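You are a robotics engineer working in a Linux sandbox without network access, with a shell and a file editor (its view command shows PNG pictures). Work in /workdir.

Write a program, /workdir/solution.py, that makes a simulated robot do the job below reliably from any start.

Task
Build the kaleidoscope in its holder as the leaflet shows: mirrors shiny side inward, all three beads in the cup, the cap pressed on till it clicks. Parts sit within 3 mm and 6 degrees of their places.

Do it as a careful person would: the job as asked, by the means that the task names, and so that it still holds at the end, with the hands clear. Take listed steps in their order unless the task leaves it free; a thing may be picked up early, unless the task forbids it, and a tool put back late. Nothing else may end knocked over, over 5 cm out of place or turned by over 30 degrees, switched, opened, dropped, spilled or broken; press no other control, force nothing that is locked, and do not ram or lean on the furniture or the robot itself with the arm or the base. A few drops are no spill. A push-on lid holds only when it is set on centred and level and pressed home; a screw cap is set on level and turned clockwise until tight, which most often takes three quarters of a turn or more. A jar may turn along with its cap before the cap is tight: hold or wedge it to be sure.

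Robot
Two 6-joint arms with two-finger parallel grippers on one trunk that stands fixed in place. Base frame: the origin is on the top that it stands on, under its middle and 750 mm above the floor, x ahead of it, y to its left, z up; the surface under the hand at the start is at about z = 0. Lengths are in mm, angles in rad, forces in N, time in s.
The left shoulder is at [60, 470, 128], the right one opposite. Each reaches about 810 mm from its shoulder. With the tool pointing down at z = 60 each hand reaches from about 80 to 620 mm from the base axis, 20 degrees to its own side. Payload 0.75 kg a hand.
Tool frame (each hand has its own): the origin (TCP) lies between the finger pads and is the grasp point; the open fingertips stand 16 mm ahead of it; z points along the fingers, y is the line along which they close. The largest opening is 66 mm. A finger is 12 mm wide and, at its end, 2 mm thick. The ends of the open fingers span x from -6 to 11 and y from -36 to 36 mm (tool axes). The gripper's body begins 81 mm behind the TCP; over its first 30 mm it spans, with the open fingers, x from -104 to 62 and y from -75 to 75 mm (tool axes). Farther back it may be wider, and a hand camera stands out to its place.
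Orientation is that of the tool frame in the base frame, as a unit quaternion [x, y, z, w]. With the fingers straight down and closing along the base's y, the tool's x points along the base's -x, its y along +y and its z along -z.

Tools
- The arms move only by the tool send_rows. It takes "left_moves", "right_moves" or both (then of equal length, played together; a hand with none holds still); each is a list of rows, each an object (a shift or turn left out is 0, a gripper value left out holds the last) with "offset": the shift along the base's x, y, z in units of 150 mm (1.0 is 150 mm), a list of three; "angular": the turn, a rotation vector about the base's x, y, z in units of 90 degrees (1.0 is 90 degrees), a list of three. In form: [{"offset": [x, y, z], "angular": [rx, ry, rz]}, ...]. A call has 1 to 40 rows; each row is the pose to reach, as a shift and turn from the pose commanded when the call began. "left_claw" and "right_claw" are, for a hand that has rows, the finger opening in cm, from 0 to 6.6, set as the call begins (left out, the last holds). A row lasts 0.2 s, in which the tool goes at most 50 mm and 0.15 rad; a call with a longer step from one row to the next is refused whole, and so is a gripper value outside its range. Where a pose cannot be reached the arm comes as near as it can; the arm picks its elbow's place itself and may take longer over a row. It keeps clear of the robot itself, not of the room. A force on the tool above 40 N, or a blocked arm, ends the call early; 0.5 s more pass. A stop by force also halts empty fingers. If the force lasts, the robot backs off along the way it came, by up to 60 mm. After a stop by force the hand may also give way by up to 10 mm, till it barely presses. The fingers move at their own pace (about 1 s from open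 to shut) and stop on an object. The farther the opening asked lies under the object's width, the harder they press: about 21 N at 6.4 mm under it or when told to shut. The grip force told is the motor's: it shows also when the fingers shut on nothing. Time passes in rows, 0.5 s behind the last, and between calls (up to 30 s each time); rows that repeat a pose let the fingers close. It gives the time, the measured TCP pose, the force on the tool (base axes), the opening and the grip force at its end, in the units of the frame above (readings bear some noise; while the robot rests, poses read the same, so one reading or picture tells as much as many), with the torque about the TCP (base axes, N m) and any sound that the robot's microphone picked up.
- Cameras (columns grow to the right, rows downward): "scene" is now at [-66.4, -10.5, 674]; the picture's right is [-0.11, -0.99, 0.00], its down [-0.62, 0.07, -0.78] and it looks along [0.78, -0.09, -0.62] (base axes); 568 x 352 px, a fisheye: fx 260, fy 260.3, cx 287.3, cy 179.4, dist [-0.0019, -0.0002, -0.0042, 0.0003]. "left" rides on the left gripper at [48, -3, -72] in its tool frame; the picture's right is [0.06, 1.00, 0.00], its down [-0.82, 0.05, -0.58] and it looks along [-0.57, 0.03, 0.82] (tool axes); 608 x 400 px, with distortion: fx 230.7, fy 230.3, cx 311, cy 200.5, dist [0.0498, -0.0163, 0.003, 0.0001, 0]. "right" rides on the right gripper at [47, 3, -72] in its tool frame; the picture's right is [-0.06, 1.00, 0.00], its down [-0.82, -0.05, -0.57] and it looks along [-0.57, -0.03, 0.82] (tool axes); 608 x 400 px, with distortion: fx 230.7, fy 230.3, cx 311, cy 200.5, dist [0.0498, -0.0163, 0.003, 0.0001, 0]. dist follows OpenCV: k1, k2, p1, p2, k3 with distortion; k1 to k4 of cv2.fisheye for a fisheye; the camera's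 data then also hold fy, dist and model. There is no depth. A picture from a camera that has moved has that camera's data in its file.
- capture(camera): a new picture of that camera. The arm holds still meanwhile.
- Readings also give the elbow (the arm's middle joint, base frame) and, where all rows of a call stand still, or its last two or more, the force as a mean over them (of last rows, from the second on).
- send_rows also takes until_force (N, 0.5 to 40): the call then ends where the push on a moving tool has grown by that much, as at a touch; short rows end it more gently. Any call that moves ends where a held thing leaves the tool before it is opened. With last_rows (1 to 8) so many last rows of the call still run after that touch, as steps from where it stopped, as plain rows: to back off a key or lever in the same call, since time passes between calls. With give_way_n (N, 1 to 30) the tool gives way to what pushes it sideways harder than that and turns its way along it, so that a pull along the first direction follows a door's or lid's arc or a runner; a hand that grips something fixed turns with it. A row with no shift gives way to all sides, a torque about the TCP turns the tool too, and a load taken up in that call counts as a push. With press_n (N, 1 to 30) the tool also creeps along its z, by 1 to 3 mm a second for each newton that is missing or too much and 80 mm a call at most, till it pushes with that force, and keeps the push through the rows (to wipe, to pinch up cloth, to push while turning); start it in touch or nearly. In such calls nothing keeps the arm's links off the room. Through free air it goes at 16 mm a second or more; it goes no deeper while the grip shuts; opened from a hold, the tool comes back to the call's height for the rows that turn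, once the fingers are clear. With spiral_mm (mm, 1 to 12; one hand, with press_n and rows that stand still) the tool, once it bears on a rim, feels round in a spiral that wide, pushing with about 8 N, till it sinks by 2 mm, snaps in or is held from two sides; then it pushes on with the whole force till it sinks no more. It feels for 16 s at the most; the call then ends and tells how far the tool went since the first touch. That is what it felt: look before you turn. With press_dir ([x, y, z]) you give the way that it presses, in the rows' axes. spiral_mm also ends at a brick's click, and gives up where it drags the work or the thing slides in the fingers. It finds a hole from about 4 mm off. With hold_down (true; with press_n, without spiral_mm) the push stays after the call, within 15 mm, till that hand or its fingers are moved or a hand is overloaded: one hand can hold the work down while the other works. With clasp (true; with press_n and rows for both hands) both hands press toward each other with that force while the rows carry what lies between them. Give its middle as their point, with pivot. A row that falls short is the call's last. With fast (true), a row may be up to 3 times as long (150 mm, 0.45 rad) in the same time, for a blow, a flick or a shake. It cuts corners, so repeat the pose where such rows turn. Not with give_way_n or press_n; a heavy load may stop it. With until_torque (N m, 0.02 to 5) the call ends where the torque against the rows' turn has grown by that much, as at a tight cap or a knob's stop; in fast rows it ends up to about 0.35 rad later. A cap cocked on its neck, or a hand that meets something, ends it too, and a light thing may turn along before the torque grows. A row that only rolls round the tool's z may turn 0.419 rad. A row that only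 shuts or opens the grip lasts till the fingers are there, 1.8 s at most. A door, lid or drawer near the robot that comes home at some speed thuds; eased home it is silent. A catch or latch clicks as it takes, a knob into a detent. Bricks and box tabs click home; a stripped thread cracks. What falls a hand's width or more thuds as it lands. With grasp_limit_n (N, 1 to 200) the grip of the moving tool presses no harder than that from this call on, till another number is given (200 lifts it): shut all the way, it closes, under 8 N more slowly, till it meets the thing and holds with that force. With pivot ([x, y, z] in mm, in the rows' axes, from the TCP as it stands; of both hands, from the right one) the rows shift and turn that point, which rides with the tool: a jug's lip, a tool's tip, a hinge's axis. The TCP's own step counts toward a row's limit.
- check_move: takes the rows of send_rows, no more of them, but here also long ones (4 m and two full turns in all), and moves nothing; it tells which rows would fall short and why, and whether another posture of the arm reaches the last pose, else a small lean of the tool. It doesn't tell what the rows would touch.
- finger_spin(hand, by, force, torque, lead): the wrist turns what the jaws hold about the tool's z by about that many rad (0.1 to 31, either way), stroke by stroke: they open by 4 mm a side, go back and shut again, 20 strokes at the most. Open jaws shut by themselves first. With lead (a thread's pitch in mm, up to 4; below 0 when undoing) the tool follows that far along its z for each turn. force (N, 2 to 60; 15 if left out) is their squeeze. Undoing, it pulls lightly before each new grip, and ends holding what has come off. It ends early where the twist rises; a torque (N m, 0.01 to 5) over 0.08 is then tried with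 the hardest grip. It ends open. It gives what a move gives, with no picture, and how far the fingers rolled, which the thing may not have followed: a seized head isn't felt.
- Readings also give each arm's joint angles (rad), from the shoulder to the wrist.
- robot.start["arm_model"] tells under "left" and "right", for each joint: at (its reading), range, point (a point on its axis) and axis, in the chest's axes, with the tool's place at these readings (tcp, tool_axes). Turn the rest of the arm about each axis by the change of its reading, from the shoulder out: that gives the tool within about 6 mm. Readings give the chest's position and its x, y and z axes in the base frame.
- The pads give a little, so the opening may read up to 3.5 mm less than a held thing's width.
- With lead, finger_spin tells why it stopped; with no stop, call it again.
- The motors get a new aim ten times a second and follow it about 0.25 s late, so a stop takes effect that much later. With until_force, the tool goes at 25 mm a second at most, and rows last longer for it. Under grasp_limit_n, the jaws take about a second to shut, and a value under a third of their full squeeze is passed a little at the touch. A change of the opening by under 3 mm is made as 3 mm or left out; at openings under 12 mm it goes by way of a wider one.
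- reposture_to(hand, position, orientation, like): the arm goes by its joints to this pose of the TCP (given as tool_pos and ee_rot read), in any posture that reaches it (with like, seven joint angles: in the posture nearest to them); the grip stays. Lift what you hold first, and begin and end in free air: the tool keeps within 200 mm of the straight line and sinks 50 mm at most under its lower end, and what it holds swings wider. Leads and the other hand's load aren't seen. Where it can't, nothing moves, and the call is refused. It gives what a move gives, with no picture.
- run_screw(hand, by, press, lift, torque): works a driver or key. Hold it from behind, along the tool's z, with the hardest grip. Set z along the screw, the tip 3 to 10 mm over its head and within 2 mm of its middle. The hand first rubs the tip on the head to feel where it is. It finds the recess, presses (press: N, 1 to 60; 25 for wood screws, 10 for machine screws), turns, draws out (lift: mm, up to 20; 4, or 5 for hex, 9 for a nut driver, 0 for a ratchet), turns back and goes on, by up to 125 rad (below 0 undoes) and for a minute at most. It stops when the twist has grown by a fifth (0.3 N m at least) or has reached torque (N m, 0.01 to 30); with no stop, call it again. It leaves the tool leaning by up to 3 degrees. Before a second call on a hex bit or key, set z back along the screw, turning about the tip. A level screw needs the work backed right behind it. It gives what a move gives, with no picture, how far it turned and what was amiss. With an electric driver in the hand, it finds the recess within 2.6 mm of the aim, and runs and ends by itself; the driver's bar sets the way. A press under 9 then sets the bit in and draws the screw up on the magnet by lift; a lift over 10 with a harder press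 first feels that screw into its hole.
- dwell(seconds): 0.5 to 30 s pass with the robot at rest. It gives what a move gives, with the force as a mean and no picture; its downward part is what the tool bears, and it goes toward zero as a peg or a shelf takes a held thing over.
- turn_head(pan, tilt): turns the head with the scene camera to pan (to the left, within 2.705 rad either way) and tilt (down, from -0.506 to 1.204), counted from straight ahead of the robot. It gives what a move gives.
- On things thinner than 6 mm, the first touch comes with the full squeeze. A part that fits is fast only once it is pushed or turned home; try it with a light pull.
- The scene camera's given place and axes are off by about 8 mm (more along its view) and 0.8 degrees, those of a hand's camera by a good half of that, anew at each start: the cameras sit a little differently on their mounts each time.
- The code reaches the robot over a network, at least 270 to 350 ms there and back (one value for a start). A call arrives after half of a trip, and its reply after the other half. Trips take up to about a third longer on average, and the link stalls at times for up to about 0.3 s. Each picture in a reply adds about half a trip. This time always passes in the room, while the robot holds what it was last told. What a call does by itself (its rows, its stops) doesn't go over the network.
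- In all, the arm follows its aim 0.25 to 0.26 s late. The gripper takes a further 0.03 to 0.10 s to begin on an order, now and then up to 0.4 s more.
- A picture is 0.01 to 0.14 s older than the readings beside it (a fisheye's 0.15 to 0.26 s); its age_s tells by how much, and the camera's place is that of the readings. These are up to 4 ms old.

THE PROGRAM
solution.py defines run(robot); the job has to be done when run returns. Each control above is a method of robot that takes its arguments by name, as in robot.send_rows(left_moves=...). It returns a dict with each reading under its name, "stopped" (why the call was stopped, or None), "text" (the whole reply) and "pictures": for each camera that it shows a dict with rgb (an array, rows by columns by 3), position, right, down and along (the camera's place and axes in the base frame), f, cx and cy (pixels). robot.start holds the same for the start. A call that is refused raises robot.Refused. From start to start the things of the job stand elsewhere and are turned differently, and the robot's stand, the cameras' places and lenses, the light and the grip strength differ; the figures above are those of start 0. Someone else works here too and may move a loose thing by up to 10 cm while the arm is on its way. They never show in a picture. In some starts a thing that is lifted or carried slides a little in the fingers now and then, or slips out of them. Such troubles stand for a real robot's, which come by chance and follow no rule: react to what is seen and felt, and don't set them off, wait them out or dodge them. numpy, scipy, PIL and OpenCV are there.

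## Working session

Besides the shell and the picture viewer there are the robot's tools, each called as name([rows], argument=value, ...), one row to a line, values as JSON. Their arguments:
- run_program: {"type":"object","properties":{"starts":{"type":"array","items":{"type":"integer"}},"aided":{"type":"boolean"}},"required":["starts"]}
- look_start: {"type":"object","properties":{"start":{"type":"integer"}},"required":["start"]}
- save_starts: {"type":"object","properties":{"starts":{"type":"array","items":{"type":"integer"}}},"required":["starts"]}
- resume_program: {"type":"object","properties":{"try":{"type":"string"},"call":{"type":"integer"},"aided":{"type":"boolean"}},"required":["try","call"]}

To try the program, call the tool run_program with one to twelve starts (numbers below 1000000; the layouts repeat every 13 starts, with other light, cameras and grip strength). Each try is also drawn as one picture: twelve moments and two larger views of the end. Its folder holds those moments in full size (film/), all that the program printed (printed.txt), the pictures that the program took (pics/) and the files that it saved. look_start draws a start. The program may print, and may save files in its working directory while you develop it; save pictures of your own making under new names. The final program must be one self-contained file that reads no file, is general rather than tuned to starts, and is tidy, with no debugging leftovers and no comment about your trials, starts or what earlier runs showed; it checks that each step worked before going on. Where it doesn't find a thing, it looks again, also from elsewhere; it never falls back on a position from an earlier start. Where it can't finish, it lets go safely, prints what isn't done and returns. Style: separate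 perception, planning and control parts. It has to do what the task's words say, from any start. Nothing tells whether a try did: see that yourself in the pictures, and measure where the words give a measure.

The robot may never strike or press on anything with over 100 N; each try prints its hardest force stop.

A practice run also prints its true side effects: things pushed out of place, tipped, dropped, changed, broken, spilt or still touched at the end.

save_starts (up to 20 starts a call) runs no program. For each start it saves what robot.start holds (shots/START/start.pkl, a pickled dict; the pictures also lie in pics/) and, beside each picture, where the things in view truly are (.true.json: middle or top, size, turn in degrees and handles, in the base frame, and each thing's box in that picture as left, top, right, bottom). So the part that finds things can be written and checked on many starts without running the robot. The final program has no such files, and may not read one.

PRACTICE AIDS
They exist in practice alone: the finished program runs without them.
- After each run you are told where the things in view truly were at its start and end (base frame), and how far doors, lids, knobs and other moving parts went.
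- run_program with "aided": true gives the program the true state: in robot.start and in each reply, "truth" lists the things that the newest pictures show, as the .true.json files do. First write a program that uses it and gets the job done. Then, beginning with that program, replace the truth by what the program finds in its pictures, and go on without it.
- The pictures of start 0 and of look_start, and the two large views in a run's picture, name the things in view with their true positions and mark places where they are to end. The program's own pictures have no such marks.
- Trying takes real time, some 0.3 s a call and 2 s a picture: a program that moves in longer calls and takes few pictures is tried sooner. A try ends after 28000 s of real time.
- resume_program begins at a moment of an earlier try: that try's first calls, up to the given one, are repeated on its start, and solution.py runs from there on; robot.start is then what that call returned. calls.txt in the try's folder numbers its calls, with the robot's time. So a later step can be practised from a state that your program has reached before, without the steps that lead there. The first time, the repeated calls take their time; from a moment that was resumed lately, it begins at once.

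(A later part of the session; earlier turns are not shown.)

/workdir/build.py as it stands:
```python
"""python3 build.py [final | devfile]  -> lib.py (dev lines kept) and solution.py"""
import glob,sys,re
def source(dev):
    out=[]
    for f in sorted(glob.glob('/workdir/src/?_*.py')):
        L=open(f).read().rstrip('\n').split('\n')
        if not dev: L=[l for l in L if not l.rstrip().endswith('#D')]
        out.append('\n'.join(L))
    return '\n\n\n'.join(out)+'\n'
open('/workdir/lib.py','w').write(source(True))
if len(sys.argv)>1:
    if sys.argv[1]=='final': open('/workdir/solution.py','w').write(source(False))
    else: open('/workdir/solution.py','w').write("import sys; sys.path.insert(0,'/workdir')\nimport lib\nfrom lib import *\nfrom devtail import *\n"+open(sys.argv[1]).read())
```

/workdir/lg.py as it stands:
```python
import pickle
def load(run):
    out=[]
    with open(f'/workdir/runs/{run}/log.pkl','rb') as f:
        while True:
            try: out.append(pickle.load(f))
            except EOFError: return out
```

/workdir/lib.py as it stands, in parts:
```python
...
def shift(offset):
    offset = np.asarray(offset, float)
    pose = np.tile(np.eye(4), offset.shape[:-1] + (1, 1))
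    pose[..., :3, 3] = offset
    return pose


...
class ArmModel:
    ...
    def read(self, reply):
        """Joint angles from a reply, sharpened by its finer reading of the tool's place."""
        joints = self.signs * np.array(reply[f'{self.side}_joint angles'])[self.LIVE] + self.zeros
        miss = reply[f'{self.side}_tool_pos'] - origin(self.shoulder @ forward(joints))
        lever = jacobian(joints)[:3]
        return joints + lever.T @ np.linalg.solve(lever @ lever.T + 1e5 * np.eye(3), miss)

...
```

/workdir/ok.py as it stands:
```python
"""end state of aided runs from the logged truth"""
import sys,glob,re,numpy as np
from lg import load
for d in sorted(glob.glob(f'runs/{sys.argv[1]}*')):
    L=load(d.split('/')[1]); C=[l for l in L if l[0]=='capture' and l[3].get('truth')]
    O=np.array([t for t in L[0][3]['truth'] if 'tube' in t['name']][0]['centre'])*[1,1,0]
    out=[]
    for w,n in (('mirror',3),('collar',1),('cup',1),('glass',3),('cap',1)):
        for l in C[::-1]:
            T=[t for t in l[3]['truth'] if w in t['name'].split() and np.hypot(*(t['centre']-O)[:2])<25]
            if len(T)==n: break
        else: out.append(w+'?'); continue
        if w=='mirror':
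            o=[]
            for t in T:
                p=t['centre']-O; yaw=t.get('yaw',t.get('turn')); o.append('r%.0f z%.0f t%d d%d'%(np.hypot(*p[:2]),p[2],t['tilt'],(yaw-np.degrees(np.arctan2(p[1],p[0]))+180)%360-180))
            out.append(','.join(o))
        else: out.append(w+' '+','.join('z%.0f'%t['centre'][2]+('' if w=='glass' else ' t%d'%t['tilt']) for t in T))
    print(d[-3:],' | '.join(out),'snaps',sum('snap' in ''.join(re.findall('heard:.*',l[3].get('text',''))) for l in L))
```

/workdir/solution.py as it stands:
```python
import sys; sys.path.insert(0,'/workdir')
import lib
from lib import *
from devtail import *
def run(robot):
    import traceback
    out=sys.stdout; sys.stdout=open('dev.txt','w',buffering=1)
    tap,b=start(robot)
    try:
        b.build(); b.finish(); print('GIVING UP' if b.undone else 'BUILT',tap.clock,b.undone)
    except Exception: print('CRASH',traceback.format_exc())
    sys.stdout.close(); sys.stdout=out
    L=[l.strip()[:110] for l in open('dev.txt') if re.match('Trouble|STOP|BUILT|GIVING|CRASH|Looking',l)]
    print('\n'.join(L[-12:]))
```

run_program(starts=[94,95,96,97,98,99,100,101,102,103,104,107], aided=true)

```text
start 94: the program ran to its end; ended at 761 s after 435 calls; force stops 0; side effects: none; picture: runs/024_start94/film.png
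truly, at the start (base frame, mm): mirror strip middle [459.0, -245.0, 67.0], turned 90.0 degrees; mirror strip middle [459.0, -305.0, 67.0], turned 90.0 degrees; mirror strip middle [459.0, -365.0, 67.0], turned 90.0 degrees; grip collar middle [608.0, -199.0, 20.0], turned -168.0 degrees; bead cup middle [497.0, 65.0, 27.0], turned -98.0 degrees; glass bead middle [514.0, -171.0, 17.0], turned 133.0 degrees; end cap middle [376.0, -77.0, 30.0], turned 149.0 degrees; kaleidoscope tube middle [470.0, -75.0, 75.0], turned 90.0 degrees; kaleidoscope board middle [530.0, -75.0, 22.0], turned 90.0 degrees
truly, at the end (base frame, mm): mirror strip middle [465.0, -86.0, 73.0], turned 150.0 degrees; grip collar middle [470.0, -75.0, 86.0], turned 151.0 degrees; bead cup middle [470.0, -75.0, 152.0], turned -92.0 degrees; glass bead middle [458.0, -81.0, 151.0], turned 45.0 degrees; glass bead middle [470.0, -63.0, 151.0], turned 86.0 degrees; glass bead middle [479.0, -82.0, 151.0], turned 43.0 degrees; end cap middle [470.0, -76.0, 152.0], turned 94.0 degrees; kaleidoscope tube middle [470.0, -76.0, 75.0], turned 90.0 degrees; kaleidoscope board middle [530.0, -75.0, 22.0], turned 90.0 degrees
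BUILT 760.8 []

start 95: the program ran to its end; ended at 747 s after 436 calls; force stops 0; side effects: none; picture: runs/024_start95/film.png
truly, at the start (base frame, mm): mirror strip middle [459.0, -145.0, 67.0], turned 90.0 degrees; mirror strip middle [459.0, -205.0, 67.0], turned 90.0 degrees; mirror strip middle [459.0, -265.0, 67.0], turned 90.0 degrees; grip collar middle [634.0, 73.0, 20.0], turned 118.0 degrees; bead cup middle [340.0, 175.0, 22.0], turned 169.0 degrees; glass bead middle [561.0, 52.0, 17.0], turned 66.0 degrees; glass bead middle [601.0, 183.0, 17.0], turned -150.0 degrees; glass bead middle [551.0, 345.0, 17.0], turned -95.0 degrees; end cap middle [458.0, 257.0, 30.0], turned -133.0 degrees; kaleidoscope leaflet middle [188.0, -27.0, 133.0], turned 88.0 degrees; kaleidoscope tube middle [470.0, 25.0, 75.0], turned 90.0 degrees; kaleidoscope board middle [530.0, 25.0, 22.0], turned 90.0 degrees
truly, at the end (base frame, mm): grip collar middle [471.0, 26.0, 86.0], turned 58.0 degrees; end cap middle [470.0, 25.0, 152.0], turned 132.0 degrees; kaleidoscope tube middle [470.0, 25.0, 75.0], turned 90.0 degrees
BUILT 747.0 []

start 96: the program ran to its end; ended at 792 s after 433 calls; force stops 0; side effects: none; picture: runs/024_start96/film.png
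truly, at the start (base frame, mm): mirror strip middle [459.0, -145.0, 67.0], turned 90.0 degrees; mirror strip middle [459.0, -205.0, 67.0], turned 90.0 degrees; mirror strip middle [459.0, -265.0, 67.0], turned 90.0 degrees; grip collar middle [624.0, 32.0, 20.0], turned -22.0 degrees; bead cup middle [448.0, 318.0, 27.0], turned -156.0 degrees; glass bead middle [575.0, -121.0, 17.0], turned -78.0 degrees; glass bead middle [561.0, 329.0, 17.0], turned -90.0 degrees; glass bead middle [568.0, 132.0, 17.0], turned -6.0 degrees; end cap middle [363.0, 61.0, 30.0], turned 172.0 degrees; kaleidoscope leaflet middle [178.0, -29.0, 133.0], turned 84.0 degrees; kaleidoscope tube middle [470.0, 25.0, 75.0], turned 90.0 degrees; kaleidoscope board middle [530.0, 25.0, 22.0], turned 90.0 degrees
truly, at the end (base frame, mm): grip collar middle [470.0, 25.0, 85.0], turned -90.0 degrees; end cap middle [470.0, 25.0, 152.0], turned -179.0 degrees; kaleidoscope tube middle [470.0, 25.0, 75.0], turned 90.0 degrees
BUILT 791.8 []

start 97: the program ran to its end; ended at 821 s after 450 calls; force stops 0; side effects: none; picture: runs/024_start97/film.png
truly, at the start (base frame, mm): mirror strip middle [459.0, -145.0, 67.0], turned 90.0 degrees; mirror strip middle [459.0, -205.0, 67.0], turned 90.0 degrees; mirror strip middle [459.0, -265.0, 67.0], turned 90.0 degrees; grip collar middle [506.0, -216.0, 20.0], turned -2.0 degrees; bead cup middle [388.0, 133.0, 27.0], turned -146.0 degrees; glass bead middle [540.0, -12.0, 17.0], turned -177.0 degrees; glass bead middle [544.0, 81.0, 17.0], turned -120.0 degrees; glass bead middle [555.0, -44.0, 17.0], turned -93.0 degrees; end cap middle [363.0, 6.0, 30.0], turned 156.0 degrees; kaleidoscope leaflet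 middle [170.0, 44.0, 133.0], turned 90.0 degrees; kaleidoscope tube middle [470.0, 25.0, 75.0], turned 90.0 degrees; kaleidoscope board middle [530.0, 25.0, 22.0], turned 90.0 degrees
truly, at the end (base frame, mm): grip collar middle [470.0, 25.0, 86.0], turned 22.0 degrees; end cap middle [470.0, 25.0, 153.0], turned 151.0 degrees; kaleidoscope tube middle [470.0, 25.0, 75.0], turned 89.0 degrees
Trouble: the green bead has been moved.
BUILT 820.5 []

start 98: the program ran to its end; ended at 796 s after 426 calls; force stops 0; side effects: none; picture: runs/024_start98/film.png
truly, at the start (base frame, mm): mirror strip middle [459.0, -245.0, 67.0], turned 90.0 degrees; mirror strip middle [459.0, -305.0, 67.0], turned 90.0 degrees; mirror strip middle [459.0, -365.0, 67.0], turned 90.0 degrees; grip collar middle [518.0, -333.0, 20.0], turned 88.0 degrees; bead cup middle [427.0, 54.0, 27.0], turned 21.0 degrees; glass bead middle [608.0, 240.0, 17.0], turned -106.0 degrees; glass bead middle [503.0, 109.0, 17.0], turned 48.0 degrees; end cap middle [472.0, 233.0, 30.0], turned 10.0 degrees; kaleidoscope leaflet middle [171.0, -96.0, 133.0], turned 88.0 degrees; kaleidoscope tube middle [470.0, -75.0, 75.0], turned 90.0 degrees; kaleidoscope board middle [530.0, -75.0, 22.0], turned 90.0 degrees
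truly, at the end (base frame, mm): grip collar middle [470.0, -76.0, 85.0], turned 30.0 degrees; end cap middle [470.0, -76.0, 152.0], turned -65.0 degrees; kaleidoscope tube middle [470.0, -76.0, 75.0], turned 90.0 degrees; kaleidoscope leaflet middle [171.0, -96.0, 133.0], turned 88.0 degrees; kaleidoscope board middle [530.0, -75.0, 22.0], turned 90.0 degrees
BUILT 795.8 []

start 99: the program ran to its end; ended at 763 s after 434 calls; force stops 0; side effects: none; picture: runs/024_start99/film.png
truly, at the start (base frame, mm): mirror strip middle [459.0, -145.0, 67.0], turned 90.0 degrees; mirror strip middle [459.0, -205.0, 67.0], turned 90.0 degrees; mirror strip middle [459.0, -265.0, 67.0], turned 90.0 degrees; grip collar middle [594.0, 19.0, 20.0], turned -130.0 degrees; bead cup middle [399.0, -27.0, 27.0], turned -100.0 degrees; glass bead middle [583.0, 321.0, 17.0], turned 52.0 degrees; glass bead middle [582.0, 253.0, 17.0], turned -170.0 degrees; glass bead middle [543.0, 138.0, 17.0], turned -149.0 degrees; end cap middle [465.0, 219.0, 30.0], turned -64.0 degrees; kaleidoscope leaflet middle [213.0, 25.0, 133.0], turned 87.0 degrees; kaleidoscope tube middle [470.0, 25.0, 75.0], turned 90.0 degrees; kaleidoscope board middle [530.0, 25.0, 22.0], turned 90.0 degrees
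truly, at the end (base frame, mm): grip collar middle [470.0, 26.0, 86.0], turned -169.0 degrees; end cap middle [470.0, 25.0, 152.0], turned -124.0 degrees; kaleidoscope tube middle [470.0, 25.0, 75.0], turned 90.0 degrees
BUILT 763.0 []

start 100: the program ran to its end; ended at 778 s after 423 calls; force stops 0; side effects: none; picture: runs/024_start100/film.png
truly, at the start (base frame, mm): mirror strip middle [459.0, -145.0, 67.0], turned 90.0 degrees; mirror strip middle [459.0, -205.0, 67.0], turned 90.0 degrees; mirror strip middle [459.0, -265.0, 67.0], turned 90.0 degrees; grip collar middle [638.0, -167.0, 20.0], turned -60.0 degrees; bead cup middle [457.0, 382.0, 27.0], turned 97.0 degrees; glass bead middle [594.0, 75.0, 17.0], turned -153.0 degrees; glass bead middle [518.0, 298.0, 17.0], turned 165.0 degrees; glass bead middle [580.0, 359.0, 17.0], turned 82.0 degrees; end cap middle [361.0, 86.0, 30.0], turned 3.0 degrees; kaleidoscope leaflet middle [182.0, -65.0, 133.0], turned 87.0 degrees; kaleidoscope tube middle [470.0, 25.0, 75.0], turned 90.0 degrees; kaleidoscope board middle [530.0, 25.0, 22.0], turned 90.0 degrees
truly, at the end (base frame, mm): grip collar middle [470.0, 25.0, 86.0], turned -45.0 degrees; end cap middle [470.0, 25.0, 152.0], turned 21.0 degrees; kaleidoscope leaflet middle [182.0, -65.0, 133.0], turned 87.0 degrees; kaleidoscope tube middle [470.0, 25.0, 75.0], turned 90.0 degrees
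Trouble: the cup is no longer where it was.
BUILT 777.5 []

start 101: the program ran to its end; ended at 803 s after 431 calls; force stops 0; side effects: none; picture: runs/024_start101/film.png
truly, at the start (base frame, mm): mirror strip middle [459.0, -145.0, 67.0], turned 90.0 degrees; mirror strip middle [459.0, -205.0, 67.0], turned 90.0 degrees; mirror strip middle [459.0, -265.0, 67.0], turned 90.0 degrees; grip collar middle [610.0, -1.0, 20.0], turned 25.0 degrees; bead cup middle [340.0, 266.0, 22.0], turned 92.0 degrees; glass bead middle [535.0, -72.0, 17.0], turned 16.0 degrees; glass bead middle [615.0, 69.0, 17.0], turned 72.0 degrees; glass bead middle [516.0, 241.0, 17.0], turned 148.0 degrees; end cap middle [392.0, 103.0, 30.0], turned 103.0 degrees; kaleidoscope leaflet middle [184.0, -32.0, 133.0], turned 91.0 degrees; kaleidoscope tube middle [470.0, 25.0, 75.0], turned 90.0 degrees; kaleidoscope board middle [530.0, 25.0, 22.0], turned 90.0 degrees
truly, at the end (base frame, mm): grip collar middle [470.0, 25.0, 86.0], turned 51.0 degrees; end cap middle [470.0, 25.0, 152.0], turned 37.0 degrees; kaleidoscope tube middle [470.0, 25.0, 75.0], turned 90.0 degrees
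Trouble: the cap is no longer where it was.
BUILT 802.9 []

start 102: the program ran to its end; ended at 821 s after 437 calls; force stops 0; side effects: none; picture: runs/024_start102/film.png
truly, at the start (base frame, mm): mirror strip middle [459.0, -195.0, 67.0], turned 90.0 degrees; mirror strip middle [459.0, -255.0, 67.0], turned 90.0 degrees; mirror strip middle [459.0, -315.0, 67.0], turned 90.0 degrees; grip collar middle [529.0, -130.0, 20.0], turned -171.0 degrees; bead cup middle [392.0, -38.0, 27.0], turned -141.0 degrees; glass bead middle [601.0, 297.0, 17.0], turned -39.0 degrees; glass bead middle [501.0, 132.0, 17.0], turned 13.0 degrees; glass bead middle [584.0, -24.0, 17.0], turned 150.0 degrees; end cap middle [343.0, 213.0, 26.0], turned -107.0 degrees; kaleidoscope leaflet middle [175.0, -18.0, 133.0], turned 86.0 degrees; kaleidoscope tube middle [470.0, -25.0, 75.0], turned 90.0 degrees; kaleidoscope board middle [530.0, -25.0, 22.0], turned 90.0 degrees
truly, at the end (base frame, mm): grip collar middle [469.0, -24.0, 86.0], turned 152.0 degrees; end cap middle [469.0, -25.0, 152.0], turned -74.0 degrees; kaleidoscope tube middle [469.0, -25.0, 75.0], turned 90.0 degrees
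Trouble: the green bead is no longer where it was.
BUILT 820.8 []

start 103: the program ran to its end; ended at 793 s after 431 calls; force stops 0; side effects: none; picture: runs/024_start103/film.png
truly, at the start (base frame, mm): mirror strip middle [459.0, -145.0, 67.0], turned 90.0 degrees; mirror strip middle [459.0, -205.0, 67.0], turned 90.0 degrees; mirror strip middle [459.0, -265.0, 67.0], turned 90.0 degrees; grip collar middle [585.0, 96.0, 20.0], turned -2.0 degrees; bead cup middle [394.0, 80.0, 27.0], turned -144.0 degrees; glass bead middle [641.0, 168.0, 17.0], turned -44.0 degrees; glass bead middle [597.0, 368.0, 17.0], turned 27.0 degrees; end cap middle [462.0, 319.0, 30.0], turned 175.0 degrees; kaleidoscope tube middle [470.0, 25.0, 75.0], turned 90.0 degrees; kaleidoscope leaflet middle [182.0, 93.0, 133.0], turned 86.0 degrees; kaleidoscope board middle [530.0, 25.0, 22.0], turned 90.0 degrees
truly, at the end (base frame, mm): grip collar middle [471.0, 26.0, 86.0], turned -53.0 degrees; end cap middle [470.0, 25.0, 152.0], turned 84.0 degrees; kaleidoscope leaflet middle [182.0, 93.0, 133.0], turned 86.0 degrees; kaleidoscope tube middle [470.0, 25.0, 75.0], turned 91.0 degrees
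BUILT 792.5 []

start 104: the program ran to its end; ended at 792 s after 431 calls; force stops 0; side effects: none; picture: runs/024_start104/film.png
truly, at the start (base frame, mm): mirror strip middle [459.0, -145.0, 67.0], turned 90.0 degrees; mirror strip middle [459.0, -205.0, 67.0], turned 90.0 degrees; mirror strip middle [459.0, -265.0, 67.0], turned 90.0 degrees; grip collar middle [520.0, -96.0, 20.0], turned -171.0 degrees; bead cup middle [380.0, 118.0, 27.0], turned 119.0 degrees; glass bead middle [610.0, 32.0, 17.0], turned 141.0 degrees; glass bead middle [506.0, 178.0, 17.0], turned 41.0 degrees; glass bead middle [600.0, 71.0, 17.0], turned 56.0 degrees; end cap middle [487.0, 328.0, 30.0], turned 35.0 degrees; kaleidoscope leaflet middle [211.0, -97.0, 133.0], turned 84.0 degrees; kaleidoscope tube middle [470.0, 25.0, 75.0], turned 90.0 degrees; kaleidoscope board middle [530.0, 25.0, 22.0], turned 90.0 degrees
truly, at the end (base frame, mm): grip collar middle [470.0, 25.0, 86.0], turned -136.0 degrees; end cap middle [470.0, 25.0, 152.0], turned -35.0 degrees; kaleidoscope leaflet middle [211.0, -97.0, 133.0], turned 84.0 degrees; kaleidoscope tube middle [470.0, 25.0, 75.0], turned 89.0 degrees
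BUILT 791.4 []

start 107: the program ran to its end; ended at 804 s after 446 calls; force stops 0; side effects: none; picture: runs/024_start107/film.png
truly, at the start (base frame, mm): mirror strip middle [459.0, -245.0, 67.0], turned 90.0 degrees; mirror strip middle [459.0, -305.0, 67.0], turned 90.0 degrees; mirror strip middle [459.0, -365.0, 67.0], turned 90.0 degrees; grip collar middle [608.0, -199.0, 20.0], turned -168.0 degrees; bead cup middle [497.0, 65.0, 27.0], turned -98.0 degrees; glass bead middle [645.0, -80.0, 17.0], turned -118.0 degrees; glass bead middle [514.0, -171.0, 17.0], turned 133.0 degrees; end cap middle [376.0, -77.0, 30.0], turned 149.0 degrees; kaleidoscope tube middle [470.0, -75.0, 75.0], turned 90.0 degrees; kaleidoscope leaflet middle [176.0, 26.0, 133.0], turned 94.0 degrees; kaleidoscope board middle [530.0, -75.0, 22.0], turned 90.0 degrees
truly, at the end (base frame, mm): mirror strip middle [465.0, -85.0, 73.0], turned 150.0 degrees; grip collar middle [471.0, -75.0, 86.0], turned 158.0 degrees; bead cup middle [470.0, -75.0, 152.0], turned -78.0 degrees; glass bead middle [481.0, -81.0, 151.0], turned -167.0 degrees; glass bead middle [459.0, -69.0, 151.0], turned 71.0 degrees; glass bead middle [467.0, -88.0, 151.0], turned 43.0 degrees; end cap middle [471.0, -75.0, 152.0], turned 93.0 degrees; kaleidoscope tube middle [471.0, -75.0, 75.0], turned 90.0 degrees; kaleidoscope board middle [530.0, -75.0, 22.0], turned 90.0 degrees
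Trouble: the collar is no longer where it was.
BUILT 803.9 []
```

```bash
cd /workdir && python3 ok.py 024; grep -h "ERR" runs/024_start*/dev.txt | grep "seat" | awk '{print}' | sort -k6 | head -0; grep -h "^    down" runs/024_start*/dev.txt | awk '{print $2}' | sort -n | tail -8; sed -n 1,140p runs/024_start107/dev.txt | cut -c1-170
```

```text
100 r12 z73 t0 d-90,r12 z73 t0 d-89,r12 z73 t0 d-90 | collar z86 t0 | cup z152 t0 | glass z151,z150,z150 | cap z152 t0 snaps 1
101 r12 z73 t0 d-90,r12 z73 t0 d-89,r12 z73 t0 d-90 | collar z86 t0 | cup z152 t0 | glass z151,z151,z151 | cap z152 t0 snaps 1
102 r12 z73 t0 d-94,r12 z73 t0 d-89,r11 z73 t0 d-90 | collar z86 t1 | cup z152 t0 | glass z151,z151,z150 | cap z152 t0 snaps 1
103 r12 z73 t0 d-88,r13 z73 t0 d-87,r12 z73 t0 d-93 | collar z86 t0 | cup z152 t0 | glass z151,z151,z150 | cap z152 t0 snaps 1
104 r11 z73 t0 d-87,r12 z73 t0 d-91,r12 z73 t0 d-91 | collar z86 t0 | cup z152 t0 | glass z151,z151,z151 | cap z152 t0 snaps 1
107 r11 z73 t0 d-86,r11 z73 t0 d-93,r13 z73 t0 d-90 | collar z86 t0 | cup z152 t0 | glass z151,z151,z151 | cap z152 t0 snaps 1
t94 r11 z73 t0 d-86,r12 z73 t0 d-95,r12 z73 t0 d-90 | collar z86 t1 | cup z152 t0 | glass z151,z151,z151 | cap z152 t0 snaps 1
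t95 r12 z73 t0 d-90,r12 z73 t0 d-89,r12 z73 t0 d-90 | collar z86 t1 | cup z152 t0 | glass z151,z151,z151 | cap z152 t0 snaps 1
t96 r12 z73 t0 d-89,r13 z73 t0 d-88,r11 z73 t0 d-95 | collar z85 t0 | cup z152 t0 | glass z151,z151,z150 | cap z152 t0 snaps 1
t97 r13 z73 t0 d-89,r12 z73 t0 d-86,r11 z73 t0 d-91 | collar z86 t0 | cup z152 t0 | glass z150,z150,z151 | cap z153 t0 snaps 1
t98 r13 z73 t0 d-91,r12 z73 t0 d-86,r12 z73 t0 d-90 | collar z85 t0 | cup z152 t0 | glass z150,z151,z151 | cap z152 t0 snaps 1
t99 r12 z73 t0 d-88,r13 z73 t0 d-88,r12 z73 t0 d-94 | collar z86 t0 | cup z152 t0 | glass z151,z151,z151 | cap z152 t0 snaps 1
1.2
1.2
1.3
1.3
1.3
1.4
1.5
1.5
  survey left 0 share 0.83 errors 1.8
  survey left 0 share 0.77 errors 2.1
  survey right 0 share 0.82 errors 1.8
  survey right 0 share 0.71 errors 2.0
   note first mirror #36 share 0.67 at [ -11.  -170.8   66.9] tilt 0.9 ERR [ 0.  -0.8 -0.1] t1
   note second mirror #36 share 0.71 at [ -10.8 -230.8   67.2] tilt 0.8 ERR [ 0.2 -0.8  0.2] t1
   note third mirror #36 share 0.69 at [ -10.9 -291.    67.3] tilt 0.7 ERR [ 0.1 -1.   0.3] t1
   note collar #36 share 0.82 at [ 138.1 -125.    19.3] tilt 0.5 ERR [ 0.1 -1.  -0.7] t0
   note cup #36 share 0.76 at [ 26.7 140.   26.8] tilt 0.2 ERR [-0.3 -0.  -0.2] t0
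   note cap #36 share 0.88 at [-94.7  -2.3  30.3] tilt 0.1 ERR [-0.7 -0.3  0.3] t0
   note red bead #36 share 0.99 at [175.1  -5.2  17.6] tilt 0.0 ERR [ 0.1 -0.2  0.6] t0
   note yellow bead #36 share 0.92 at [ 44.  -96.8  18.3] tilt 0.0 ERR [-131.   -91.8    1.3] t0
   note green bead #36 share 0.90 at [165.  222.5  17. ] tilt 0.0 ERR [1.  0.5 0. ] t0
   tube tube #36 share 0.86 at [-0.1 -0.4 75.1] tilt 0.2 moved [-0.1 -0.2  0.1  0.2  0.   0. ] ERR [-0.1 -0.4  0.1] t0
[36 88s] mount second mirror
[36 88s] take second mirror right score 6.7 az -1 lean 36
   confirm second mirror #40 share 1.00 at [ -10.1 -230.5   67.4] tilt 0.6 ERR [ 0.9 -0.5  0.4] t1
    settle 0 [-0.5  0.4  0.9  0.2 -0.  -0.1]
   confirm second mirror #43 share 1.00 at [  -9.9 -230.1   67.5] tilt 0.7 ERR [ 1.1 -0.1  0.5] t1
    settle 0 [-0.   0.2  0.3  0.  -0.1  0. ]
    width 28.8
   held second mirror #51 share 0.98 at [  -9.3 -229.2  107.7] tilt 0.8 moved [ 0.2 -0.1 -0.5 -0.3 -0.   0. ] ERR [ 0.7 -0.2 -0.3] t1
[51 117s] hover second mirror score 3.4
    settle 0 [ 0.1 -0.2 -0.3  0.   0.1  0.2]
   held second mirror #53 share 0.98 at [ -6.5 -11.  213.1] tilt 0.2 moved [-0.3  0.2 -0.3  0.1  0.1  0. ] ERR [-0.5 -0.   0.1] t0
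[53 122s] watch second mirror
   held second mirror #58 share 0.86 at [ -8.2 -11.  214.5] tilt 0.1 moved [-0.8  1.5  1.4 -0.1  0.1 -0. ] ERR [-1.2 -1.   0.5] t0
   tube tube #58 share 0.84 at [-1.  -0.8 75.1] tilt 0.6 moved [-0.3 -0.1  0.1  0.2 -0.4  0. ] ERR [-1.  -0.8  0.1] t0
    settle 2 [-0.  -0.5 -0.5 -0.1 -0.  -0.1]
[60 136s] down second mirror
    down 1.0 [ 0.1 -0.4 -1.   0.1  0.1 -0. ] [2.2 1.7 5.9]
[81 168s] inspect
   tube tube #85 share 0.97 at [ 0.2 -0.3 75.2] tilt 0.1 moved [ 0.6  0.1  0.1 -0.3  0.4 -0. ] ERR [0.2 0.7 0.2] t0
   seat second mirror #85 share 1.00 at [ -5.6 -10.3  73.2] tilt 0.1 moved [ 0.2 -0.  -0.   0.   0.   0.7] ERR [-0.6  0.7  0.2] t0
[85 182s] mount first mirror
[85 182s] take first mirror right score 7.0 az 88 lean 35
   confirm first mirror #89 share 0.98 at [ -11.2 -170.9   66.9] tilt 1.0 ERR [-0.2 -0.9 -0.1] t1
    settle 0 [-0.7 -0.1  0.2  0.2  0.3 -0.2]
   confirm first mirror #92 share 1.00 at [ -11.2 -170.7   67. ] tilt 1.0 ERR [-0.2 -0.7 -0. ] t1
    settle 0 [0.1 0.7 0.2 0.2 0.2 0.1]
    width 1.1
   held first mirror #100 share 0.98 at [ -13.5 -169.2  108.1] tilt 0.3 moved [-0.2  0.4  0.7 -0.   0.3 -0. ] ERR [ 0.5 -0.2  0.1] t0
[100 206s] hover first mirror score 3.4
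    settle 0 [ 0.  -0.2 -0.7 -0.2 -0.  -0.3]
   held first mirror #102 share 0.98 at [ -5.7   9.4 213.7] tilt 0.3 moved [ 0.  -0.1 -0.2  0.   0.   0. ] ERR [0.3 0.4 1.7] t0
[102 211s] watch first mirror
   held first mirror #106 share 0.88 at [ -5.2  10.2 211.3] tilt 0.3 moved [-0.4  0.8 -2.5 -0.3  0.1 -0. ] ERR [0.8 0.2 1.3] t0
   tube tube #106 share 0.87 at [ 1.1 -0.4 75.3] tilt 0.4 moved [0.5 0.1 0.  0.1 0.3 0. ] ERR [1.1 0.6 0.3] t0
    settle 2 [ 0.6  0.1  0.8 -0.1  0.  -0.1]
[108 221s] down first mirror
    down 0.5 [-0.6 -0.3 -0.5 -0.   0.2  0.1] [1.9 1.4 4.6]
[129 252s] inspect
   tube tube #132 share 0.98 at [ 0.3 -0.4 75.3] tilt 0.2 moved [-0.2 -0.4  0.1 -0.3 -0.5 -0. ] ERR [0.3 0.6 0.3] t0
   seat first mirror #132 share 1.00 at [-5.6  9.8 73.4] tilt 0.2 moved [-0.  -0.   0.1  0.  -0.  -0.5] ERR [-0.6 -0.2  0.4] t0
[132 261s] mount third mirror
[132 261s] take third mirror right score 6.9 az -90 lean 43
   confirm third mirror #136 share 0.84 at [ -10.8 -290.8   67.3] tilt 0.8 ERR [ 0.2 -0.8  0.3] t1
    settle 0 [-0.4  0.1 -0.1 -0.  -0.2 -0.2]
   confirm third mirror #139 share 0.81 at [ -10.9 -290.9   67.3] tilt 0.9 ERR [ 0.1 -0.9  0.3] t1
    settle 0 [-0.2  0.  -0.4  0.   0.   0. ]
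    width 1.1
   held third mirror #148 share 0.75 at [ -10.  -290.8  107.3] tilt 0.8 moved [ 0.8 -0.1  0.   0.1  0.1 -0. ] ERR [ 1.  -0.8  0.3] t1
[148 285s] hover third mirror score 3.4
    settle 1 [-0.9 -0.2  0.  -0.   0.2 -0. ]
   held third mirror #152 share 0.90 at [ 12.2  -0.1 213.1] tilt 0.2 moved [ 0.1  0.1 -0.2 -0.1 -0.2  0. ] ERR [-0.8  0.9  1.1] t0
[152 296s] watch third mirror
   held third mirror #156 share 0.92 at [ 12.3  -0.7 213.3] tilt 0.6 moved [-0.   0.6  0.1  0.5  0.1  0. ] ERR [-0.7  0.3  1.3] t0
   tube tube #156 share 0.90 at [ 0.5 -0.5 75.4] tilt 0.1 moved [ 0.1 -0.2  0.  -0.   0.1 -0. ] ERR [0.5 0.5 0.4] t0
    settle 1 [ 0.1  0.6 -1.1 -0.1 -0.1 -0. ]
[157 305s] down third mirror
    down -0.1 [-0.2 -1.3  0.1 -0.2 -0.1 -0. ] [1.1 1.1 4.9]
[179 338s] inspect
   tube tube #182 share 1.00 at [ 0.7 -0.2 75.4] tilt 0.2 moved [ 0.2  0.3  0.  -0.  -0.  -0. ] ERR [-0.3 -0.2  0.4] t0
   seat third mirror #182 share 0.95 at [12.7 -0.2 74.7] tilt 0.2 moved [-0.3  0.   1.2 -0.  -0.  -0.5] ERR [-0.3 -0.2  1.7] t0
[182 349s] mount collar
[182 349s] take collar right score 6.7 az 24 lean 28
   confirm collar #186 share 0.91 at [ 138.1 -124.1   19.5] tilt 0.5 ERR [ 0.1 -0.1 -0.5] t0
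    settle 0 [-0.5 -0.4 -0.3 -0.1 -0.   0. ]
   confirm collar #190 share 0.00 at [ 138.1 -124.1   19.5] tilt 0.5 ERR [59.1 29.9 -0.5] t0
   note collar #190 share 0.04 at [220.7 -34.5  20. ] tilt 0.0 ERR [141.7 119.5   0. ] t0
Trouble: the collar is no longer where it was.
[193 368s] mount collar
[193 368s] search collar
   note collar #197 share 0.95 at [  79.2 -154.4   20. ] tilt 0.1 ERR [ 0.2 -0.4  0. ] t0
[197 377s] take collar right score 6.7 az 24 lean 28
   confirm collar #201 share 0.91 at [  79.9 -153.8   19.9] tilt 0.2 ERR [ 0.9  0.2 -0.1] t0
    settle 0 [-0.4 -0.8  0.3  0.1 -0.  -0.1]
   confirm collar #205 share 0.91 at [  79.9 -153.6   20. ] tilt 0.3 ERR [ 0.9  0.4 -0. ] t0
    settle 0 [ 0.  -0.4 -0.   0.   0.1 -0.4]
    width 57.2
   held collar #216 share 0.89 at [  81.2 -154.9   59.7] tilt 2.4 moved [ 0.6  0.1  0.5  1.8  1.9 -0. ] ERR [ 0.2  0.1 -0.3] t0
[216 407s] hover collar score 3.4
    settle 0 [ 1.1 -1.1 -0.7  0.1 -0.1 -0.2]
   held collar #218 share 0.84 at [ -0.6   1.  166.6] tilt 1.1 moved [ 0.1 -0.2 -0.6 -0.9  0.2  0. ] ERR [0.4 0.  0.6] t3
   tube tube #218 share 0.65 at [ 0.4 -0.1 75.4] tilt 0.3 moved [-0.1 -0.   0.  -0.1 -0.1  0. ] ERR [-0.6 -0.1  0.4] t0
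    settle 1 [-0.5 -0.4  0.6  0.3 -0.2 -0.1]
[219 413s] down collar
    down 0.5 [-0.6 -0.7 -0.5 -0.1  0.   0.3] [1.4 2.4 5. ]
[236 439s] inspect
   tube tube #238 share 1.00 at [ 0.2 -0.  75.4] tilt 0.4 moved [-0.   0.1 -0.  -0.  -0.2 -0. ] ERR [-0.8 -0.   0.4] t0
   seat collar #238 share 0.59 at [ 0.4  0.3 86. ] tilt 0.8 moved [ 0.3  0.3  0.1  0.9  0.1 -0. ] ERR [-0.6  0.3 -0. ] t0
[238 442s] mount cup
[238 442s] take cup left score 6.2 az -72 lean 40
   confirm cup #243 share 0.82 at [ 27.4 139.4  26.8] tilt 0.1 ERR [ 0.4 -0.6 -0.2] t0
    settle 0 [ 0.4 -0.3 -0.2 -0.1 -0.  -0.2]
   confirm cup #247 share 0.77 at [ 27.1 139.9  27.1] tilt 0.1 ERR [ 0.1 -0.1  0.1] t0
    settle 2 [ 0.   0.3 -0.3  0.   0.  -0.1]
    width 48.4
   held cup #259 share 0.32 at [ 26.9 139.4  66. ] tilt 0.8 moved [-0.1 -0.9  0.5 -0.6 -0.2  0. ] ERR [ 0.9 -0.6  1. ] t0
[259 475s] hover cup score 3.3
    settle 0 [ 1.  -0.1 -1.2 -0.1  0.2  0.3]
   held cup #261 share 0.55 at [ -1.3   0.6 174. ] tilt 0.3 moved [ 0.3 -0.2  0.3 -0.1  0.4  0. ] ERR [ 0.7 -0.4  1. ] t1
[261 479s] watch cup
   held cup #265 share 0.51 at [ -2.4   1.2 173.8] tilt 0.6 moved [-0.8  1.  -0.3  0.5 -0.4 -0. ] ERR [-0.4  1.2  0.8] t1
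    settle 5 [-0.3  0.4 -0.5  0.2  0.1 -0. ]
[270 493s] down cup
    down 0.6 [-0.6  0.4 -0.6  0.1  0.2  0.1] [ 15.5 -20.2   2.5]
[278 505s] inspect
   tube tube #281 share 0.79 at [ 0.4 -0.3 75.3] tilt 0.1 moved [-0.   0.  -0.1  0.3  0.2 -0. ] ERR [-0.6 -0.3  0.3] t0
   seat cup #281 share 0.78 at [  0.5  -0.7 151.9] tilt 0.2 moved [ 0.2 -0.3 -0.3 -0.  -0.1  0. ] ERR [ 0.5 -0.7 -0.1] t0
[281 511s] mount red bead
[281 511s] take red bead right score 5.9 az 48 lean 44
   confirm red bead #286 share 0.79 at [175.7  -4.2  17.5] tilt 0.0 ERR [0.7 0.8 0.5] t0
    settle 0 [-0.2 -0.7 -0.5 -0.1  0.1  0.1]
   confirm red bead #290 share 0.96 at [175.4  -4.3  17.3] tilt 0.0 ERR [0.4 0.7 0.3] t0
    settle 1 [-1.   0.1 -0.1 -0.1  0.1  0.1]
    width 14.3
   held red bead #303 share 0.55 at [178.1  -3.1  56. ] tilt 0.4 moved [ 1.4  1.5 -1.3 -0.   0.   0. ] ERR [ 2.1  2.9 -1. ] t0
[303 547s] hover red bead score 3.4
    settle 0 [ 0.   0.1 -0.5  0.2 -0.2 -0.3]
   held red bead #305 share 0.60 at [  8.3  -0.9 192.3] tilt 0.1 moved [ 0.4  0.   0.3 -0.  -0.   0. ] ERR [ 3.3 -0.9 -0.7] t0
   tube tube #305 share 0.67 at [ 0.3 -0.3 75. ] tilt 0.1 moved [-0.2 -0.1 -0.3 -0.1  0.1 -0. ] ERR [-0.7 -0.3 -0. ] t0
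    settle 0 [-0.1  0.7 -1.2  0.1 -0.1 -0.3]
[305 552s] down red bead
    down -1.1 [-0.  -0.3  1.1 -0.1  0.1  0. ] [ 8.8 13.4  3.6]
[314 566s] inspect
   seat red bead #317 share 1.00 at [  5.8   0.7 150.2] tilt 0.1 ERR [-0.2 -0.3 -0.8] t0
[317 575s] mount yellow bead
[317 575s] take yellow bead right score 6.6 az 48 lean 28
   confirm yellow bead #321 share 1.00 at [ 43.6 -96.5  18.2] tilt 0.0 ERR [-0.4 -0.5  1.2] t0
```

View /workdir/runs/024_start107/film.png

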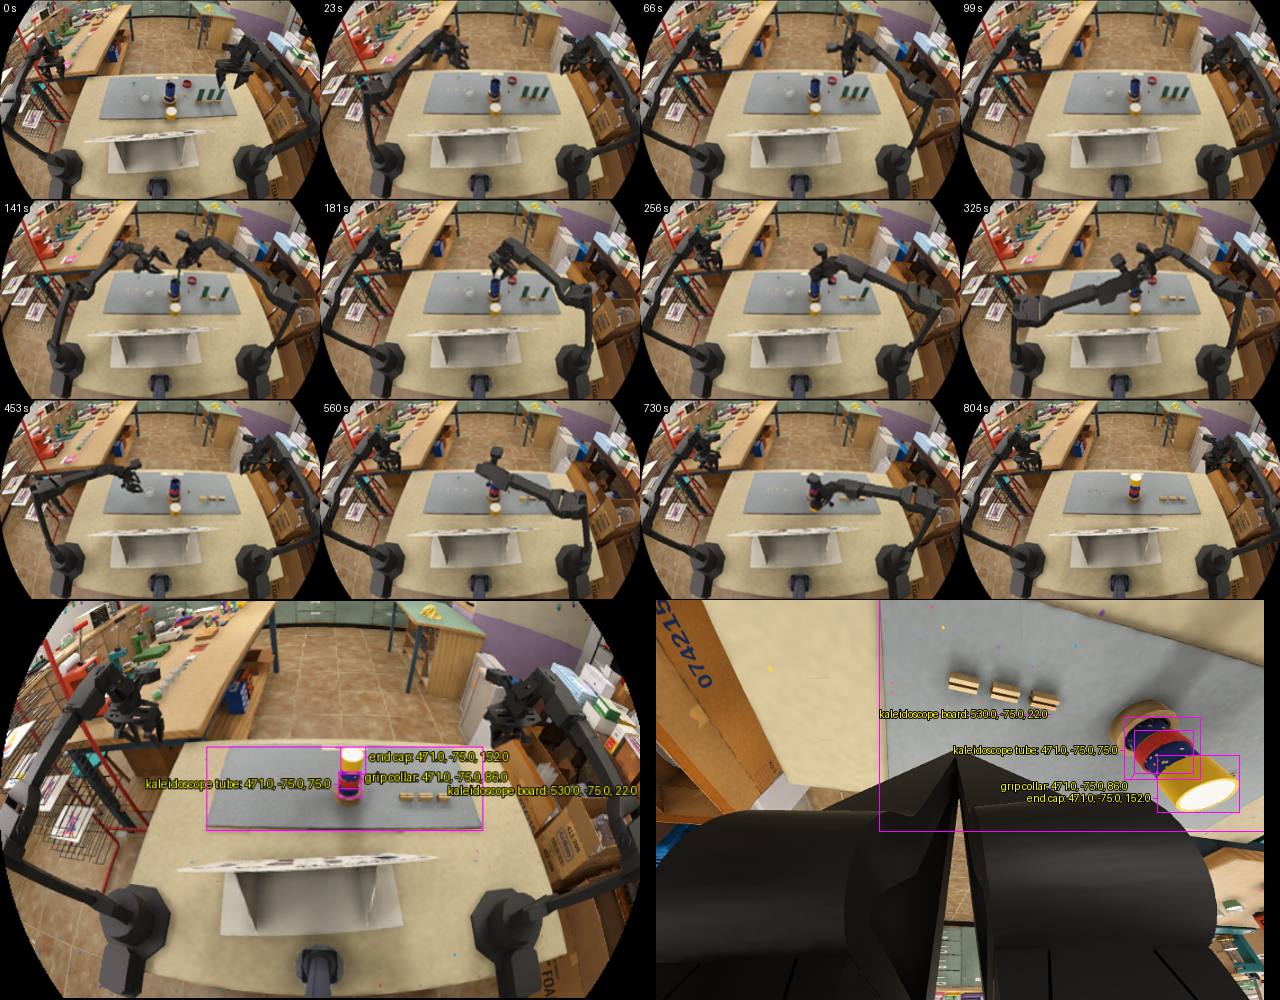

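```bash
cd /workdir && cat > t19.py <<'EOF'
import sys,glob,numpy as np
from lg import load
for d in sorted(glob.glob(f'runs/{sys.argv[1]}*')):
    L=load(d.split('/')[1]); C=[l for l in L if l[0]=='capture' and l[3].get('truth')]
    O=np.array([t for t in L[0][3]['truth'] if 'tube' in t['name']][0]['centre'])*[1,1,0]
    for l in C[::-1]:
        T=[t for t in l[3]['truth'] if 'mirror' in t['name'].split() and np.hypot(*(t['centre']-O)[:2])<25]
        if len(T)==3: break
    print(d[-3:],l[4],[(tuple(int(v) for v in t['centre']-O),t.get('yaw',t.get('turn'))) for t in T])
EOF
python3 t19.py 024; grep -h "held cup\|confirm cup" runs/024*/dev.txt | awk '{print $1,$5}' | sort | awk '{a[$1]=a[$1]" "$2} END{for(k in a) print k,a[k]}'; grep -h "seat " runs/024*/dev.txt | sed 's/#[0-9]*//' | awk '{for(i=1;i<=NF;i++) if($i=="share") print $2,$(i+1)}' | sort | awk '{if(c[$1]++<6) a[$1]=a[$1]" "$2} END{for(k in a) print k,a[k]}'
```

```text
100 inspect [((-6, 10, 73), 30.0), ((-6, -10, 73), 150.0), ((12, 0, 73), -90.0)]
101 inspect [((-6, 10, 73), 30.0), ((-6, -10, 73), 150.0), ((12, 0, 73), -90.0)]
102 inspect [((-7, 10, 73), 30.0), ((-6, -10, 73), 150.0), ((11, 0, 73), -90.0)]
103 inspect [((-6, -10, 73), 151.0), ((-6, 11, 73), 31.0), ((12, 1, 73), -89.0)]
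104 inspect [((-6, -9, 73), 149.0), ((-6, 10, 73), 29.0), ((12, 0, 73), -91.0)]
107 inspect [((-5, 10, 73), 30.0), ((-5, -10, 73), 150.0), ((13, 0, 73), -90.0)]
t94 inspect [((-5, 10, 73), 30.0), ((-5, -11, 73), 150.0), ((12, 0, 73), -90.0)]
t95 inspect [((-6, 10, 73), 30.0), ((-6, -10, 73), 150.0), ((12, 0, 73), -90.0)]
t96 inspect [((-6, -10, 73), 150.0), ((-6, 11, 73), 30.0), ((11, 1, 73), -90.0)]
t97 inspect [((-6, 11, 73), 29.0), ((-7, -10, 73), 149.0), ((11, 0, 73), -91.0)]
t98 inspect [((-6, -11, 73), 150.0), ((12, -1, 73), -91.0), ((-6, 10, 73), 30.0)]
t99 inspect [((-6, -10, 73), 151.0), ((-6, 11, 73), 30.0), ((12, 1, 73), -90.0)]
held  0.32 0.32 0.40 0.40 0.40 0.41 0.44 0.47 0.49 0.49 0.50 0.51 0.51 0.54 0.55 0.57 0.58 0.58 0.58 0.58 0.59 0.59 0.59 0.60 0.60 0.61 0.61 0.63 0.64 0.65 0.66 0.66 0.69 0.74 0.78 0.80
confirm  0.05 0.70 0.70 0.71 0.71 0.72 0.75 0.75 0.76 0.77 0.77 0.77 0.77 0.79 0.79 0.80 0.80 0.82 0.84 0.85 0.86 0.86 0.86 0.92 0.93
first  0.48 0.91 1.00 1.00 1.00 1.00
cap  0.94 0.96 0.97 0.97 0.97 0.97
red  0.90 0.92 0.95 0.95 0.96 0.96
yellow  0.75 0.75 0.85 0.90 0.90 0.90
third  0.80 0.95 0.96 1.00 1.00 1.00
second  1.00 1.00 1.00 1.00 1.00 1.00
cup  0.63 0.69 0.70 0.72 0.73 0.73
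green  0.60 0.92 0.95 0.96 0.96 1.00
collar  0.52 0.55 0.57 0.59 0.59 0.60
```

```bash
cd /workdir && cat dev6.py; grep -h "Trouble\|GIVING\|BUILT" runs/023_start85/dev.txt | head -20
```

```text
import os
FAULTS={82:[('collar','lift'),('red bead','lift'),('cap','hover')],83:[('cup','lift'),('green bead','hover')],84:[('cap','lift'),('collar','hover')],85:[('second mirror','low'),('cup','hover')],
 86:[('cup','carry')],87:[('yellow bead','carry')],88:[('collar','carry')],89:[('cap','carry')],90:[('first mirror','hover')],91:[('third mirror','nudge3')],92:[('second mirror','lift')],93:[('third mirror','nudge5')]}
def run(robot):
    import traceback
    out=sys.stdout; sys.stdout=open('dev.txt','w',buffering=1)
    tap,b=start(robot)
    todo=list(FAULTS[int(re.findall(r'start(\d+)',os.getcwd())[-1])])
    def drop(arm,what):
        todo.remove(what); print('FAULT',what,origin(arm.tool).round())
        o=arm.opening
        for claw in (min(o+12,66),0):
            r=tap.send_rows(**{arm.side+'_moves':[{}]*4,arm.side+'_claw':claw/10}); arm.take(r)
            if 'heard' in r['text']: print('FAULT heard',re.findall('heard:.*',r['text']))
    send=Arm.send
    def mysend(arm,aims,**o):
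        n=arm.load and arm.load.name; tag=(tap.tag or '').split()[0:1]
        if n and not o:
            if tag==['take']:
                up=origin(arm.tool@arm.load.pose)[2]-origin(b.taken_from[n])[2]
                if (n,'low') in todo and up>5: drop(arm,(n,'low'))
                if (n,'lift') in todo and up>22: drop(arm,(n,'lift'))
            if tag==['hover'] and (n,'carry') in todo and len(aims)>8:
                k=len(aims)//2; send(arm,aims[:k]); drop(arm,(n,'carry')); return send(arm,aims[k:])
            if tag==['down'] and (n,'hover') in todo: drop(arm,(n,'hover'))
        return send(arm,aims,**o)
    Arm.send=mysend
    def nudge(name,way):
        for d in (3,5):
            if (name,'nudge%d'%d) in todo:
                todo.remove((name,'nudge%d'%d)); print('FAULT nudge',name,d); return shift(d*way[2][:3,0])@way
        return way
    lib.HOOK.nudge=nudge
    try:
        b.ATTEMPTS=4
        b.build(); b.finish(); print('GIVING UP' if b.undone else 'BUILT',tap.clock,b.undone)
    except Exception: print('CRASH',traceback.format_exc())
    sys.stdout.close(); sys.stdout=out
    L=[l.strip()[:110] for l in open('dev.txt') if re.match('Trouble|STOP|BUILT|GIVING|CRASH|Looking|FAULT',l)]
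    print('\n'.join(L[:8]+L[8:][-2:]))
Trouble: the second mirror has slipped out of the fingers.
Trouble: the cup did not go on freely.
Trouble: the cup did not go on freely.
Trouble: the cup did not go on freely.
Trouble: the cup could not be lined up with the tube.
GIVING UP 695.8 ['cup', 'red bead', 'yellow bead', 'green bead', 'cap', 'click']
```

```bash
cd /workdir && python3 - <<'EOF'
s=open('dev6.py').read()
a=s.index('FAULTS='); b=s.index('def run')
s=s[:a]+"FAULTS={85:[('second mirror','low'),('cup','hover')],86:[('collar','low'),('cup','low'),('yellow bead','low'),('cap','low')],87:[('cap','block'),('collar','block')],88:[('first mirror','carry')]}\n"+s[b:]
s=s.replace("b.ATTEMPTS=4","b.ATTEMPTS=7 if 'start88' not in os.getcwd() else 3")
s=s.replace("        return way\n","        if (name,'block') in todo and b.blocks[name]<3: return shift([7,0,0])@way\n        return way\n")
s=s.replace("L[:8]+L[8:][-2:]","L[:12]+L[12:][-2:]")
open('dev7.py','w').write(s)
EOF
python3 build.py dev7.py; rm -rf runs/00[1-9]_* runs/01[0-5]_*; du -sh runs
```

```text
5.3G	runs
```

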